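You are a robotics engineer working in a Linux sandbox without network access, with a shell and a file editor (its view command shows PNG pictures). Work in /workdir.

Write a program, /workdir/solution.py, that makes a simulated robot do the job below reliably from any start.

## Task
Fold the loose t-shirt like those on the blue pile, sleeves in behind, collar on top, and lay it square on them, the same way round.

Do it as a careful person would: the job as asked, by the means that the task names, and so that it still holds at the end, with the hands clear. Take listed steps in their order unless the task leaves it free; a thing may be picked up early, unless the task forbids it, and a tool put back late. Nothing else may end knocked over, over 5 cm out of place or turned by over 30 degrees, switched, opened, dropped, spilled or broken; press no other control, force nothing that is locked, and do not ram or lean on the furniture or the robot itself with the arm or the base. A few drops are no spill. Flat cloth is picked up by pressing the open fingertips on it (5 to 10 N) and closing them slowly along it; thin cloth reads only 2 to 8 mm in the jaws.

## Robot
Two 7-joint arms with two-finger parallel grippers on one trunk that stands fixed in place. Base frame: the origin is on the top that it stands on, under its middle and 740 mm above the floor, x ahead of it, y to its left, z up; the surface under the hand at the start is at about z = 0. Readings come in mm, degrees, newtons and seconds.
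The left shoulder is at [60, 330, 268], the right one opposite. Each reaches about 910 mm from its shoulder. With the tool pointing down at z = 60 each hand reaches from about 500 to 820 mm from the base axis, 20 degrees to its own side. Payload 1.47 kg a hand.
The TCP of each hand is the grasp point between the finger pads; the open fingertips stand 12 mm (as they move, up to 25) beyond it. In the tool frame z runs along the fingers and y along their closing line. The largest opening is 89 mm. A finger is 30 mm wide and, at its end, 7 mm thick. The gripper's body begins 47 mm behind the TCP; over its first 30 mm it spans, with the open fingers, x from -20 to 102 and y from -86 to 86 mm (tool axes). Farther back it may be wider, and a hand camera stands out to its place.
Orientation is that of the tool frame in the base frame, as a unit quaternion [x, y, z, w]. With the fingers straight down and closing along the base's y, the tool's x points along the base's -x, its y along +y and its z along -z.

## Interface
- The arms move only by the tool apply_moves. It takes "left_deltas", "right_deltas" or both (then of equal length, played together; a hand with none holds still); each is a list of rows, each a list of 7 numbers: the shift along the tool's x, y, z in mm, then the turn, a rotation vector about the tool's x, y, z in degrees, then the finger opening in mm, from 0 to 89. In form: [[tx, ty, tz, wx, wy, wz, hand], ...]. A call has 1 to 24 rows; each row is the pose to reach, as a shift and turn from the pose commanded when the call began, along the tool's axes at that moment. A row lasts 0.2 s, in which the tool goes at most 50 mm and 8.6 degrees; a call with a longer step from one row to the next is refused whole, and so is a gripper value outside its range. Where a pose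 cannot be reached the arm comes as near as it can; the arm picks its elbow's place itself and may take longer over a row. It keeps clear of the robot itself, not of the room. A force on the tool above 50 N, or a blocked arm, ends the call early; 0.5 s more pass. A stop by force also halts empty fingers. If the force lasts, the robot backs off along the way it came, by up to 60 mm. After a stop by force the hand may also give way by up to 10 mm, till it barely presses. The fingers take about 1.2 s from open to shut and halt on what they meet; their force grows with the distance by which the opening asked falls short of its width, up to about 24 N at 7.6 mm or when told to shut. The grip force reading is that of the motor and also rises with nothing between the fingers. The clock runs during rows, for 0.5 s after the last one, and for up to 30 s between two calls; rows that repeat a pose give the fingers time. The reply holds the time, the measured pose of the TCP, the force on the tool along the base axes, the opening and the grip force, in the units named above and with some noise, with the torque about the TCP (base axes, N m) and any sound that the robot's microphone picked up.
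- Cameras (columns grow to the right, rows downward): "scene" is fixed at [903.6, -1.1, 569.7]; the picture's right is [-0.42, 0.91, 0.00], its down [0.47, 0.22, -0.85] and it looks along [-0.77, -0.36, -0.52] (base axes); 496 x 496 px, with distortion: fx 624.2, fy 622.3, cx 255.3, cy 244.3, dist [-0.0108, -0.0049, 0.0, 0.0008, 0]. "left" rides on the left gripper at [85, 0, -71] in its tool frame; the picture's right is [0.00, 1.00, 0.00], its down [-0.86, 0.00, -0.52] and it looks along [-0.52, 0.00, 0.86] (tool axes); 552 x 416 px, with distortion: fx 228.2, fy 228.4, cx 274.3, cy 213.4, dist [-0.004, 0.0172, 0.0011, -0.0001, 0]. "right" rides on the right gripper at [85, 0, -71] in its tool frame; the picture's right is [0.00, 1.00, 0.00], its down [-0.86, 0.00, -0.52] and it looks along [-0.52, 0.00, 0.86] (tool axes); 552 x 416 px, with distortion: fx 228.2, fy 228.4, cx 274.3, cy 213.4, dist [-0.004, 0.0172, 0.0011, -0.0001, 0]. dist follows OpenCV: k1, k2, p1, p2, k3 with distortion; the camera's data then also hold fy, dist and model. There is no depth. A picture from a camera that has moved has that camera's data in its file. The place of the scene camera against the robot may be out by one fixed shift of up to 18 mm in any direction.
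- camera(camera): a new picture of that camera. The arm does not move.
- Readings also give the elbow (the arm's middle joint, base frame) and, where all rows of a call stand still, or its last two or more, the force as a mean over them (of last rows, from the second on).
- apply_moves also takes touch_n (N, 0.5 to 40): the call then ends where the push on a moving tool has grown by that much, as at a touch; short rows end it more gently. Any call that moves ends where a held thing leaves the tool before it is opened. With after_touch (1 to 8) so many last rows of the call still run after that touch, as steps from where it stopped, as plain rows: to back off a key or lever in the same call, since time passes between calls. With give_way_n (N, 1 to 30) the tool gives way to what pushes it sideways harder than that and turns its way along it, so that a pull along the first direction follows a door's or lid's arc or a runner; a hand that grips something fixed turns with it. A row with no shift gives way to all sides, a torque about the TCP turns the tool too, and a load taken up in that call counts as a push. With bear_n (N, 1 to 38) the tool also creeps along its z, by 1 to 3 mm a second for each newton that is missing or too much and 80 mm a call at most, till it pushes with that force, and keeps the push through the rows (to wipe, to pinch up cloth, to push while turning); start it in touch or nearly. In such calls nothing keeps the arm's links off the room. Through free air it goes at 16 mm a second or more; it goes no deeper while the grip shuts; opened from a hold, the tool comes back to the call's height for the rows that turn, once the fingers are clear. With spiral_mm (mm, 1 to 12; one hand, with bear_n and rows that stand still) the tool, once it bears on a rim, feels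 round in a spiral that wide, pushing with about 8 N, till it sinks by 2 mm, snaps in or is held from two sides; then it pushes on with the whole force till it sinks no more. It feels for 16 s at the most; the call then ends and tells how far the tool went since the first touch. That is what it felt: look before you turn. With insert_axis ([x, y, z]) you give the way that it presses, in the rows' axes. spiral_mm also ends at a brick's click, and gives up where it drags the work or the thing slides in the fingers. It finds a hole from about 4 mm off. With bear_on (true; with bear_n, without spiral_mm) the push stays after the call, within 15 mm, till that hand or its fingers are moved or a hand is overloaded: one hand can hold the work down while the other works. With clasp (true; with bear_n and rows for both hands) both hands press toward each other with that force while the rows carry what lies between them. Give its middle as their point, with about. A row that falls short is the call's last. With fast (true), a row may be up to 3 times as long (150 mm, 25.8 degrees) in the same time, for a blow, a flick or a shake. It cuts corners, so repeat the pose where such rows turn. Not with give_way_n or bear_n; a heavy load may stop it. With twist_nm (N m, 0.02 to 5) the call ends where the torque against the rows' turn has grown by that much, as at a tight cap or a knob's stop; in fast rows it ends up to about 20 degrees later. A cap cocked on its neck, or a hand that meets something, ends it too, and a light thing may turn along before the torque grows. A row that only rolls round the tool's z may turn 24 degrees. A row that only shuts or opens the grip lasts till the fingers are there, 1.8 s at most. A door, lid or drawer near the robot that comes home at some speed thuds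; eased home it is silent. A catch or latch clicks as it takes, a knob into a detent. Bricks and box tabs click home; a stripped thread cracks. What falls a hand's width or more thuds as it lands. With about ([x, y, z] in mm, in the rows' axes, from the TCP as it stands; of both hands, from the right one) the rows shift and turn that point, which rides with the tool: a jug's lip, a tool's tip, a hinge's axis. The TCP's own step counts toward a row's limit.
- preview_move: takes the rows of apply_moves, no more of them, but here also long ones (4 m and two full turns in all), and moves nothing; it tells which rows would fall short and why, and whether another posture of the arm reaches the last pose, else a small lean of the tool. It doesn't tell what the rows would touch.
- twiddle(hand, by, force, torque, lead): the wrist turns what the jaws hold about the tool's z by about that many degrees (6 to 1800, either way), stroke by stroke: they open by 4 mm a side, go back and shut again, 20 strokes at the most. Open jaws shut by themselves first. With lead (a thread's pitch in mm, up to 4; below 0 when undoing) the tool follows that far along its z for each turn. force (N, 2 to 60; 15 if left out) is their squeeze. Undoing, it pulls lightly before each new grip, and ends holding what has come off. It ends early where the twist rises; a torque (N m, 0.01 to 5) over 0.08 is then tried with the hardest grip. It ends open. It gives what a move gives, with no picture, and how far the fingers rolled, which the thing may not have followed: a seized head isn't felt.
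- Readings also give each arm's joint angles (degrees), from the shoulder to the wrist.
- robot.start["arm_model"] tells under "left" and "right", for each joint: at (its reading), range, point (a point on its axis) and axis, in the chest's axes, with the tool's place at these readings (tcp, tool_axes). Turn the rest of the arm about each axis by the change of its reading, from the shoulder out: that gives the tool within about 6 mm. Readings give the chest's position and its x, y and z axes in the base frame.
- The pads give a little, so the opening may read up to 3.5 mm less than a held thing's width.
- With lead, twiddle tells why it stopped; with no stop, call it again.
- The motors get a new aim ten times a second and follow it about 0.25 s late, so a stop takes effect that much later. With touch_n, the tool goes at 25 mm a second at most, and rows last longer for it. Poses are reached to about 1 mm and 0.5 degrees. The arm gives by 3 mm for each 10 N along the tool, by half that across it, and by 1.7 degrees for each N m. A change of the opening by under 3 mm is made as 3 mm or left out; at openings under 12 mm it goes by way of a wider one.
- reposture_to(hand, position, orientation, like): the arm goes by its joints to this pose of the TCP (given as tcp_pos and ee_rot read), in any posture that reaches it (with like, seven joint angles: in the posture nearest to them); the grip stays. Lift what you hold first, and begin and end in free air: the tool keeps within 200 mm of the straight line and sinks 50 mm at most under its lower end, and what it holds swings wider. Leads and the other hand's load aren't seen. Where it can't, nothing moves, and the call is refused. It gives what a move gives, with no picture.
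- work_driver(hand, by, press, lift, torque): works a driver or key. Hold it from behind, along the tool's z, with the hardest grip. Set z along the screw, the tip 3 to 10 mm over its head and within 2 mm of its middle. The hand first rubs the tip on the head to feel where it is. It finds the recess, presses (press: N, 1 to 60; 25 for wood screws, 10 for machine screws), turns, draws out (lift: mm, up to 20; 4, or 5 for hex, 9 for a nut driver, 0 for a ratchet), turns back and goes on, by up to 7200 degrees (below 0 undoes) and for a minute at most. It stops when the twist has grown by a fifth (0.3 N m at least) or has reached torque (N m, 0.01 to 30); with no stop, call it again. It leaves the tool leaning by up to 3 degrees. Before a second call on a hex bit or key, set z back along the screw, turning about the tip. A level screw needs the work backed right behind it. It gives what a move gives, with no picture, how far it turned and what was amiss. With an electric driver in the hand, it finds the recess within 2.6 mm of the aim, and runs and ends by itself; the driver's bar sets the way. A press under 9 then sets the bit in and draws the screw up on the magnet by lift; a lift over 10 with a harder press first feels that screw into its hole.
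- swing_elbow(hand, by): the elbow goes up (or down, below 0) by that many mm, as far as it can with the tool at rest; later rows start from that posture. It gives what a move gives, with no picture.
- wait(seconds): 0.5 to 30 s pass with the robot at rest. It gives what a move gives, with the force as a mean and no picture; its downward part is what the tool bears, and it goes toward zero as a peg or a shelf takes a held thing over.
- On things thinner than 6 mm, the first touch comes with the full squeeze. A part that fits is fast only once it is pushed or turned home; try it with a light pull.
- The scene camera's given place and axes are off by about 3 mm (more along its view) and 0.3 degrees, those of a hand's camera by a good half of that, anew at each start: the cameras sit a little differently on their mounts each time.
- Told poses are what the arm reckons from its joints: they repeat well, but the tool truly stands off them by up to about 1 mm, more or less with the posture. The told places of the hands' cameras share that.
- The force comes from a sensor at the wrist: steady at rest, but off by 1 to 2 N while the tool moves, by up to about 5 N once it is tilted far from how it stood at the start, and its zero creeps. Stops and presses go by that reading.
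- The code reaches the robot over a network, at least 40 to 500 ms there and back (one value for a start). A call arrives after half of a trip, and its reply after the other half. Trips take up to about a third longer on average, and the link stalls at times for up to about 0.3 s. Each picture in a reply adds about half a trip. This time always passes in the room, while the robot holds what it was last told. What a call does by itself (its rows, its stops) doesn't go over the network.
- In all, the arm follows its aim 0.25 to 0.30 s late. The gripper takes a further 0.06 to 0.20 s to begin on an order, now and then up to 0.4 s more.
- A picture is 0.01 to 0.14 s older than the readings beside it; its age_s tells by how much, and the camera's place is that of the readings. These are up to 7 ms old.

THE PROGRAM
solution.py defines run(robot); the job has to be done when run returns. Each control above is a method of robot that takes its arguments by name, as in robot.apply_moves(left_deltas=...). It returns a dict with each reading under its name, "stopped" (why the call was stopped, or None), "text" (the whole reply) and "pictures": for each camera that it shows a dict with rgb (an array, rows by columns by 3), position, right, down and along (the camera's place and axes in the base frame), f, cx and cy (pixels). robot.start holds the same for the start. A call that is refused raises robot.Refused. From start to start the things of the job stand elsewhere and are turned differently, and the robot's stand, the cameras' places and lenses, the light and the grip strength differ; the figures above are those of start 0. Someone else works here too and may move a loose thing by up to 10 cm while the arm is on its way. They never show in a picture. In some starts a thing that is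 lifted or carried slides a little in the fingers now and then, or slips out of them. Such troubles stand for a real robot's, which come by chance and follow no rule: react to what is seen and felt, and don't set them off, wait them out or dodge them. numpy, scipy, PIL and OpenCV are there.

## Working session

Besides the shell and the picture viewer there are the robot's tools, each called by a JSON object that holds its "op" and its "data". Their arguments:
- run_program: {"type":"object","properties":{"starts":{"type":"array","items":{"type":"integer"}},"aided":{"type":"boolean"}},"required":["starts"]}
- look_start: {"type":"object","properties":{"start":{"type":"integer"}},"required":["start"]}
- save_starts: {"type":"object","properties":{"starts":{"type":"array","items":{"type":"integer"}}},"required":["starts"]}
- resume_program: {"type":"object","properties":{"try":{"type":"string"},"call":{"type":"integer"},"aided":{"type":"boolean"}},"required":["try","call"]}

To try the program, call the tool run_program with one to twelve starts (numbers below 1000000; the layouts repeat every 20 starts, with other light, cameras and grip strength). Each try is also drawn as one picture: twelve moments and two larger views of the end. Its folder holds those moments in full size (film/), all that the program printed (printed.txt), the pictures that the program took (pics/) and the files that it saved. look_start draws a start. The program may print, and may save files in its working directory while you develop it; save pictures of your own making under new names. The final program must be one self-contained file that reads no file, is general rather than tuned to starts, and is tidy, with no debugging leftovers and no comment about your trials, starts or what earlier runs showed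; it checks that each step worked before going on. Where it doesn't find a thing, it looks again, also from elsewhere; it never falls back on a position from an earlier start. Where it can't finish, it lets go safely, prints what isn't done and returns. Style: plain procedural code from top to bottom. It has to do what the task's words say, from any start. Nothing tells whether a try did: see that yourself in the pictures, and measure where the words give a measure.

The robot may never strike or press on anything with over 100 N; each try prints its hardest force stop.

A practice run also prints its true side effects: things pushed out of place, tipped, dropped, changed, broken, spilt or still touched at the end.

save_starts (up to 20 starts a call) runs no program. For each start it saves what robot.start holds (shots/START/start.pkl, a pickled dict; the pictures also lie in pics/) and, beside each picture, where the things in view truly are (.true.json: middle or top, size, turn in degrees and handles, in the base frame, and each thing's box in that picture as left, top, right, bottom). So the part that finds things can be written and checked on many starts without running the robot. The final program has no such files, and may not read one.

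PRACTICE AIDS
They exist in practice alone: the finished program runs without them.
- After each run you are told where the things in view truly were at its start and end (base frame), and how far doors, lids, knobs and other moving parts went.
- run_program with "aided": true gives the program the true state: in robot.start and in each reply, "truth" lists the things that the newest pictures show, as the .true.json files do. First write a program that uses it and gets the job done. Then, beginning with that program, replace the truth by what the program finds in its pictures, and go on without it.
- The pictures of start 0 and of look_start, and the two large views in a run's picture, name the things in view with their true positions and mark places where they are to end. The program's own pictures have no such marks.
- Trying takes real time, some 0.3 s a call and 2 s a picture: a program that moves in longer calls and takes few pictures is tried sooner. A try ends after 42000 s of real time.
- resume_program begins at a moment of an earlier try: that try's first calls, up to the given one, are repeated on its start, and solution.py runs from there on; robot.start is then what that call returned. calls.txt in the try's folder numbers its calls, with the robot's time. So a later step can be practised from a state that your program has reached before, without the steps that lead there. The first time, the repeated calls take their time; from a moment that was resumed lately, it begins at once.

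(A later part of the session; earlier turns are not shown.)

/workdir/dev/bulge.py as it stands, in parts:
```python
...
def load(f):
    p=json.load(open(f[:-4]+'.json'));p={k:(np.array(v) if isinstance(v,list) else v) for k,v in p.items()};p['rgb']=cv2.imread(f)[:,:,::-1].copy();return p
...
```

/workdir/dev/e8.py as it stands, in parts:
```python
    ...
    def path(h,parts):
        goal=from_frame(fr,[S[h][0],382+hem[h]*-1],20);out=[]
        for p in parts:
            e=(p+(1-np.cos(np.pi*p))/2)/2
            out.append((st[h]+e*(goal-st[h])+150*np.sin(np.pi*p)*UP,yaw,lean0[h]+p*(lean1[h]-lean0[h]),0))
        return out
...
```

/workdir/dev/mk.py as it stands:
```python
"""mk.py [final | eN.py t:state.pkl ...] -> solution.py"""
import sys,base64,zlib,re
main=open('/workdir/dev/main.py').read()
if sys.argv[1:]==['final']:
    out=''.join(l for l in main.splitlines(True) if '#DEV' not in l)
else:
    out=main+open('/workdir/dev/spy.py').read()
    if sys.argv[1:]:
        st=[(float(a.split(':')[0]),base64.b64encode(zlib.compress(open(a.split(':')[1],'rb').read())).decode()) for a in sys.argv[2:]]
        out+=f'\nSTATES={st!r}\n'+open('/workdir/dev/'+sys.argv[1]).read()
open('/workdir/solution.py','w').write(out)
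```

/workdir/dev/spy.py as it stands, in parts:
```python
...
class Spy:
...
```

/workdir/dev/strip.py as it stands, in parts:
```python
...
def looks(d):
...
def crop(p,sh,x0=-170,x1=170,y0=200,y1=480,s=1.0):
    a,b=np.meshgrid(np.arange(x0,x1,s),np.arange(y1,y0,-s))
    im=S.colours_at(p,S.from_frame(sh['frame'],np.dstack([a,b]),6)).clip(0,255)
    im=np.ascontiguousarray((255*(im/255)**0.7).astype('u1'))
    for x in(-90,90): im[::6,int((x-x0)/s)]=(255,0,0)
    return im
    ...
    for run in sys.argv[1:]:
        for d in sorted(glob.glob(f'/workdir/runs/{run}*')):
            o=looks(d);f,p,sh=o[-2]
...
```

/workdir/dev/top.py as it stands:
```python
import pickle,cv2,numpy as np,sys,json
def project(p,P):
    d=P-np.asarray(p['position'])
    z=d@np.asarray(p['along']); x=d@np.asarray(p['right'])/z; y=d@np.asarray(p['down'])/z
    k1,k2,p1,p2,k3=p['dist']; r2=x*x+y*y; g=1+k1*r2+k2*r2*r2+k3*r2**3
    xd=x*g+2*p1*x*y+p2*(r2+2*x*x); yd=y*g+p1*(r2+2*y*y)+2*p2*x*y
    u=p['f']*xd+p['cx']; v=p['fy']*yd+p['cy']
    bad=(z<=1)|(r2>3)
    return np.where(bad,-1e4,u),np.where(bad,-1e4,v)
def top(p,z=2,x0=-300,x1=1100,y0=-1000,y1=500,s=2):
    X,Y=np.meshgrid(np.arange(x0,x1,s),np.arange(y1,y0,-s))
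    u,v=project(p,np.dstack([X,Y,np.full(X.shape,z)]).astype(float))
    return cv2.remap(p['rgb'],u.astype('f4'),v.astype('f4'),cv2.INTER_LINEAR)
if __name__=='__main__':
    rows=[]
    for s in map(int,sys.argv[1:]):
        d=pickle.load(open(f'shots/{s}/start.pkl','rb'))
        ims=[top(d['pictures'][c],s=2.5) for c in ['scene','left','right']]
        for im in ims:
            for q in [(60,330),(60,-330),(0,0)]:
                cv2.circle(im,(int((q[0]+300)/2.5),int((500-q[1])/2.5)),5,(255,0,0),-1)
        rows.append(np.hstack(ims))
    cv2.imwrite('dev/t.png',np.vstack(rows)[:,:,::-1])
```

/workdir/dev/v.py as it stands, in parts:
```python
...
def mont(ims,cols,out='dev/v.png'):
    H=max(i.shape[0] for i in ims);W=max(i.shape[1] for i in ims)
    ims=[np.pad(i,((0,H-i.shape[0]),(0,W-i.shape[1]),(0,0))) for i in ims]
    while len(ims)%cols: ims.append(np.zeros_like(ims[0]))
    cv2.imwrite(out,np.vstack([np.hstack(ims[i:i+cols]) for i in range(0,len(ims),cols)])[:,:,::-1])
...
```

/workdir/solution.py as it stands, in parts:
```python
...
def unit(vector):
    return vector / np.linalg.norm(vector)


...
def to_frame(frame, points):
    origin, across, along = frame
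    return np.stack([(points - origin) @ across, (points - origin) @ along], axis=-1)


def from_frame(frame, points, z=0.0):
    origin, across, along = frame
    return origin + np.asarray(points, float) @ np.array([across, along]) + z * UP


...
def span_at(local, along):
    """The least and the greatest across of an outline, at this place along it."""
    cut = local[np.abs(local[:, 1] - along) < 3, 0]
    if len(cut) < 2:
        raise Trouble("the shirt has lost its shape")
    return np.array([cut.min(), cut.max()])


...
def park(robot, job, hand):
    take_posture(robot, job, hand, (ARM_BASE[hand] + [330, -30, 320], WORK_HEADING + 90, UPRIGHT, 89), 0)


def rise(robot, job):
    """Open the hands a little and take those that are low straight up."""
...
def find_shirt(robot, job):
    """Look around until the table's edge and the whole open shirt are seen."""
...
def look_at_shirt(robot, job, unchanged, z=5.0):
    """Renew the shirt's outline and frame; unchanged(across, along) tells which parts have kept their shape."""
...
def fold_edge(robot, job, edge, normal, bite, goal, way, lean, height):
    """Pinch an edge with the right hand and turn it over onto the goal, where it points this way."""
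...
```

View /workdir/dev/v.png

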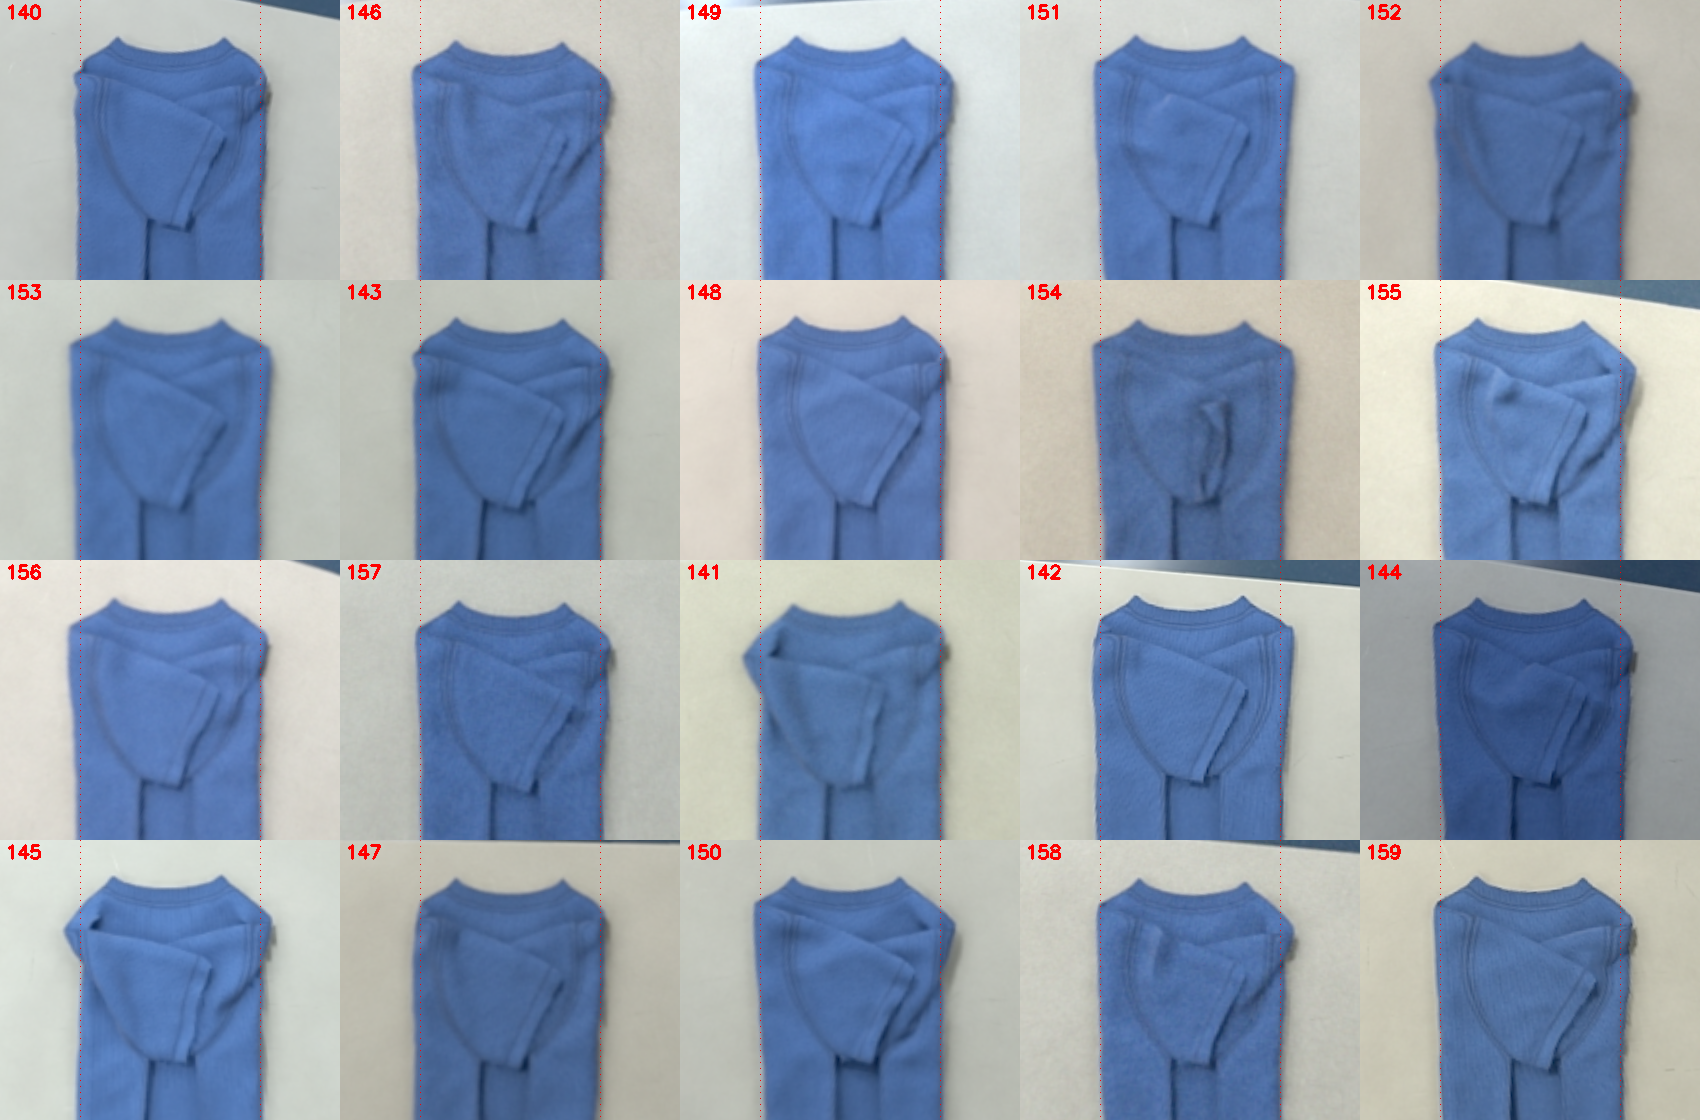

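```bash
cd /workdir && ls shots | head -30; python3 -c "
import json,glob
f=sorted(glob.glob('shots/*/pics/*scene.true.json'))[0]
print(f);print(json.dumps(json.load(open(f)))[:2500])"; grep -h "TRUE" runs/055*/printed.txt | tail -8; ls dev; cat dev/e$(ls dev | grep -E '^e[0-9]+.py' | sed 's/e//;s/.py//' | sort -n | tail -1).py
```

```text
0
1
10
11
12
13
14
15
16
17
18
19
2
3
4
5
6
7
8
9
shots/0/pics/000_scene.true.json
{"time_s": 0.0, "things": [{"name": "blue t-shirt", "centre": [471.0, -385.0, 2.0], "corners": [[465.0, -670.0, 2.0], [741.0, -445.0, 3.0], [337.0, -142.0, 3.0], [198.0, -471.0, 2.0]], "top_z": 8.0, "own_corners": [[465.0, -670.0, 2.0], [198.0, -471.0, 2.0], [337.0, -142.0, 3.0], [741.0, -445.0, 3.0]], "lies_open": 1.0, "neck": [592.0, -223.0, 2.0], "box": [-2, 267, 344, 501]}, {"name": "folded blue t-shirt", "centre": [166.0, -94.0, 31.0], "size": [189.0, 229.0, 21.0], "yaw": 136.0, "tilt": 0, "foot_top_z": [21.0, 42.0], "box": [332, 257, 513, 363]}, {"name": "folded blue t-shirt", "centre": [152.0, -97.0, 10.0], "size": [189.0, 229.0, 21.0], "yaw": 134.0, "tilt": 0, "foot_top_z": [-2.0, 22.0], "box": [333, 285, 509, 371]}]}
## TRUE  top 76.0 c [(5, 8, 55)] corners [(51, -129, 43), (90, 100, 61), (-82, 92, 55), (-89, -104, 47)] own [(51, -57, 45), (-7, -64, 57), (35, -49, 45), (-30, -40, 66)] neck [(-1, -115, 43)]
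## TRUE  top 68.0 c [(-5, 2, 52)] corners [(84, -113, 44), (83, 104, 57), (-85, 99, 48), (-105, -111, 29)] own [(37, -61, 45), (-22, -80, 47), (25, -67, 49), (-43, -50, 56)] neck [(-7, -120, 33)]
## TRUE  top 78.0 c [(3, 14, 54)] corners [(88, 105, 55), (-78, 110, 53), (-96, -91, 45), (100, -90, 47)] own [(38, -64, 47), (-43, -68, 47), (21, -46, 56), (2, -31, 55)] neck [(10, -99, 43)]
## TRUE  top 76.0 c [(5, 5, 54)] corners [(94, 95, 52), (-75, 101, 54), (-100, -104, 48), (89, -107, 44)] own [(32, -55, 45), (-27, -76, 45), (47, -56, 50), (-39, -44, 64)] neck [(-1, -113, 43)]
bulge.py
core.py
devlib.py
e1.py
e10.py
e11.py
e12.py
e13.py
e14.py
e15.py
e16.py
e17.py
e18.py
e19.py
e2.py
e20.py
e21.py
e22.py
e23.py
e23.tpl
e24.py
e24.tpl
e3.py
e4.py
e5.py
e6.py
e7.py
e8.py
e9.py
final_030.py
final_043.py
final_056.py
k2.py
k3.py
k4.py
kin.py
lib.py
ls.sh
m0.png
m1.png
m2.png
m3.png
m4.png
main.py
main_019.py
main_022.py
main_023.py
main_v1.py
meas.py
mk.py
mont.py
side.py
spy.py
state.pkl
state.py
stats.py
strip.py
sum.sh
t.png
t1.py
t2.py
t3.py
t5.py
t6.py
t7.py
top.py
tr.py
v.png
v.py
v1.png
v2.png
w.py
ROW,HAND=4,'left'
def run(robot):
    global move_hands
    job=restore(robot,STATES);robot=Spy(robot,job)
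    real=move_hands
    def faulty(robot,job,paths,pace=44.0,**o):
        global move_hands
        if len(job['holding'])==2 and len(paths['left'])==24:
            move_hands=real
            real(robot,job,{h:p[:ROW] for h,p in paths.items()})
            tip,yaw,lean=pose_now(job,HAND);held=job['holding'];job['holding']=[]
            move(robot,job,HAND,[(tip,yaw,lean,25)]*2);move(robot,job,HAND,[(tip+20*UP,yaw,lean,25),(tip+20*UP,yaw,lean,0),(tip+20*UP,yaw,lean,0)])
            job['holding']=held;check_grip(job)
        real(robot,job,paths,pace,**o)
    move_hands=faulty
    try:
        fold_in_half(robot,job);press_packet(robot,job)
        lay_on_pile(robot,job);smooth_pile(robot,job);inspect_pile(robot,job);finale(robot,job)
    except (Trouble,Mishap) as t:
        print('Stopped',t);set_down(robot,job)
```

```bash
cd /workdir && cat > dev/seq.py <<'E'
import sys,glob,cv2,numpy as np
sys.path.insert(0,'/workdir/dev')
from strip import *
from v import mont
ims=[]
for a in sys.argv[1:]:
    r,s=a.split('_');d=glob.glob(f'/workdir/runs/{r}_start{s}')[0];o=looks(d)
    row=[]
    for f,p,sh in o[:-1]:
        im=crop(p,sh,x0=-280,x1=280,y0=-20,y1=480,s=2.0);cv2.putText(im,s+' '+f[-13:-10],(5,18),0,0.5,(255,0,0),1);row.append(im)
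    ims+=(row+[np.zeros_like(im)]*7)[:7]
mont(ims,7)
E
python3 dev/seq.py 058_141 058_145 058_150 058_158 058_142
```

```text
(no output)
```

View /workdir/dev/v.png

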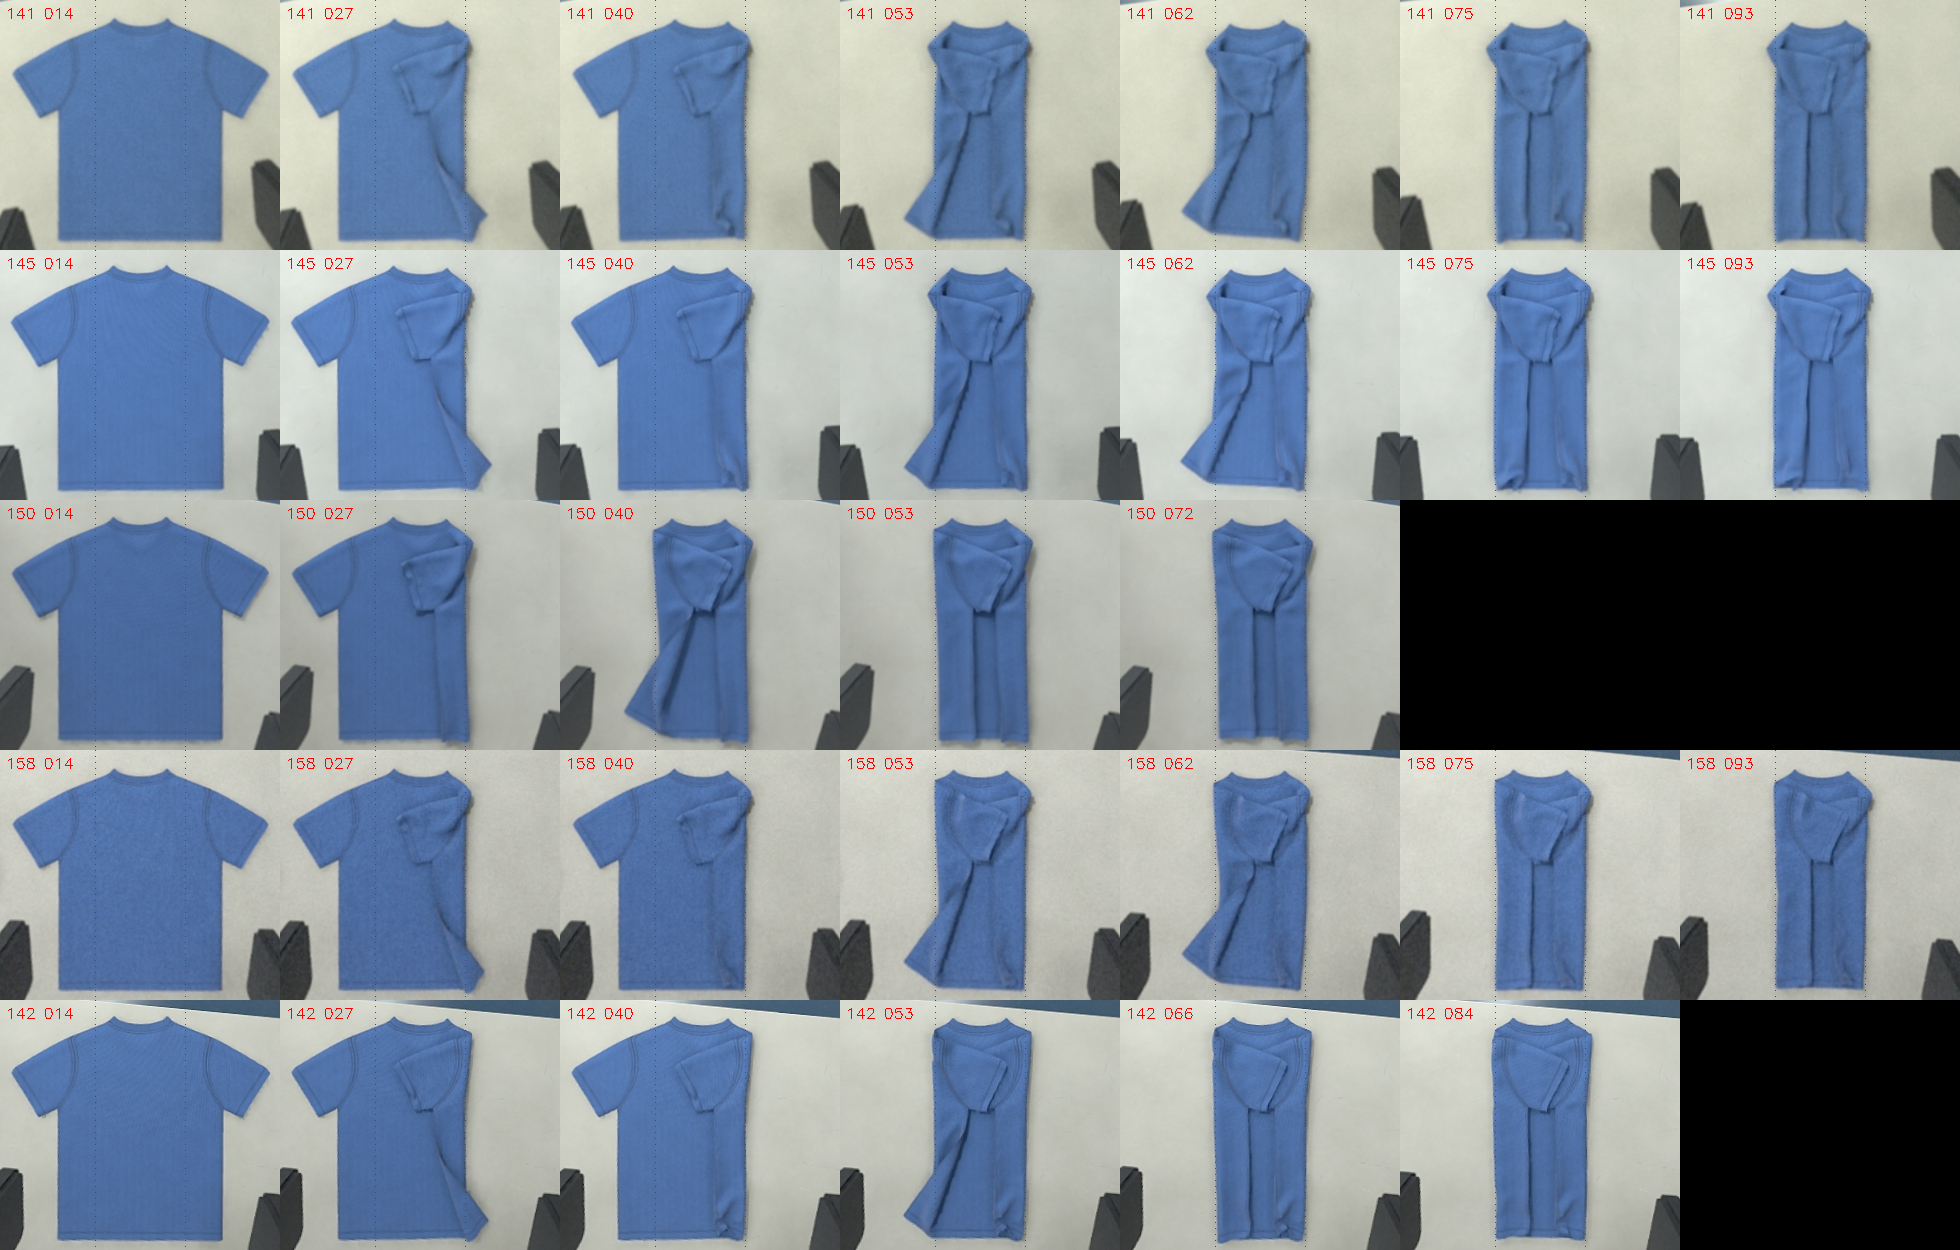

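```bash
cd /workdir && cat > dev/e25.tpl <<'E'
PART,SLOPE,UPWARD,INWARD=@ARGS@
def run(robot):
    job={"reply": robot.start, "holding": [], "home": None};robot=Spy(robot,job)
    park(robot,job,'left');find_shirt(robot,job);job['pile']={'width':174}
    look_at_shirt(robot, job, lambda across, along: along > 0)
    shirt=job['shirt']
    for side in (1,-1):
        crease=87+9+3*side
        for _ in range(3):
            origin, across, along = shirt["frame"];frame = origin, side * across, along
            local = to_frame(frame, shirt["outline"])
            if local[local[:,1]>200,0].max()<shirt['half']+40: break
            sleeve = local[(local[:, 0] > shirt["half"] + 15) & (local[:, 1] > 0.4 * shirt["length"])]
            upper, lower = sleeve[(sleeve @ [1, 0.15]).argmax()], sleeve[(sleeve @ [0.3, -1]).argmax()]
            grip, normal = lower + PART * (upper - lower), [upper[1] - lower[1] + 1, lower[0] - upper[0]]
            bite, goal, way, lean = 32, [2 * crease - grip[0]-INWARD, grip[1] + UPWARD], [-1, -SLOPE], 35
            normal, way = (unit(from_frame(frame, vector) - origin) for vector in (normal, way))
            lean = lean if side < 0 else max(lean - 25, 0)
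            try: fold_edge(robot,job,from_frame(frame, grip), normal, bite, from_frame(frame, goal), way, lean,19 if side<0 else 14)
            except Mishap as m: print('Looking',m);rise(robot,job)
            look_at_shirt(robot, job, lambda across, along: side * across < 60)
    L=to_frame(shirt['frame'],shirt['outline']);up=L[L[:,1]>280];m=span_at(L,280)
    print(f"RESULT at280 {m[0]:.0f}/{m[1]:.0f} max {up[:,0].min():.0f}/{up[:,0].max():.0f} ear {m[0]-up[:,0].min():.0f}/{up[:,0].max()-m[1]:.0f}")
E
cat > dev/exp.sh <<'E'
# exp.sh N 'args' [states]
n=$1;a=$2;shift;shift
sed "s/@ARGS@/$a/" /workdir/dev/e$n.tpl > /workdir/dev/e$n.py; cd /workdir; python3 dev/mk.py e$n.py "$@"
E
cat > dev/shoulders.py <<'E'
import sys,glob,cv2,numpy as np
sys.path.insert(0,'/workdir/dev')
from strip import *
from v import mont
ims=[];n=0
for run in sys.argv[1:]:
    ds=sorted(glob.glob(f'/workdir/runs/{run}*'));n=max(n,len(ds))
    for d in ds:
        f,p,sh=looks(d)[-1];im=crop(p,sh,x0=-140,x1=140,y0=180,y1=470);cv2.putText(im,run+' '+d.split('start')[1],(5,18),0,0.6,(255,0,0),2);ims.append(im)
mont(ims,min(n,6))
E
sh dev/exp.sh 25 0.35,0.68,17,0; tail -32 solution.py | head -12
```

```text
    move(robot,job,'right',[(from_frame(pile,[200,90],180),yaw,-20*u,89),(T(600,100,300),yaw,UPRIGHT,89)])
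    take_picture(robot,'scene')
def restore(robot,states):
    import base64,zlib
    t=robot.start['t']
    job=pickle.loads(zlib.decompress(base64.b64decode(min(states,key=lambda s:abs(s[0]-t))[1]))); job['reply']=robot.start
    return job

STATES=[]
PART,SLOPE,UPWARD,INWARD=0.35,0.68,17,0
def run(robot):
    job={"reply": robot.start, "holding": [], "home": None};robot=Spy(robot,job)
```

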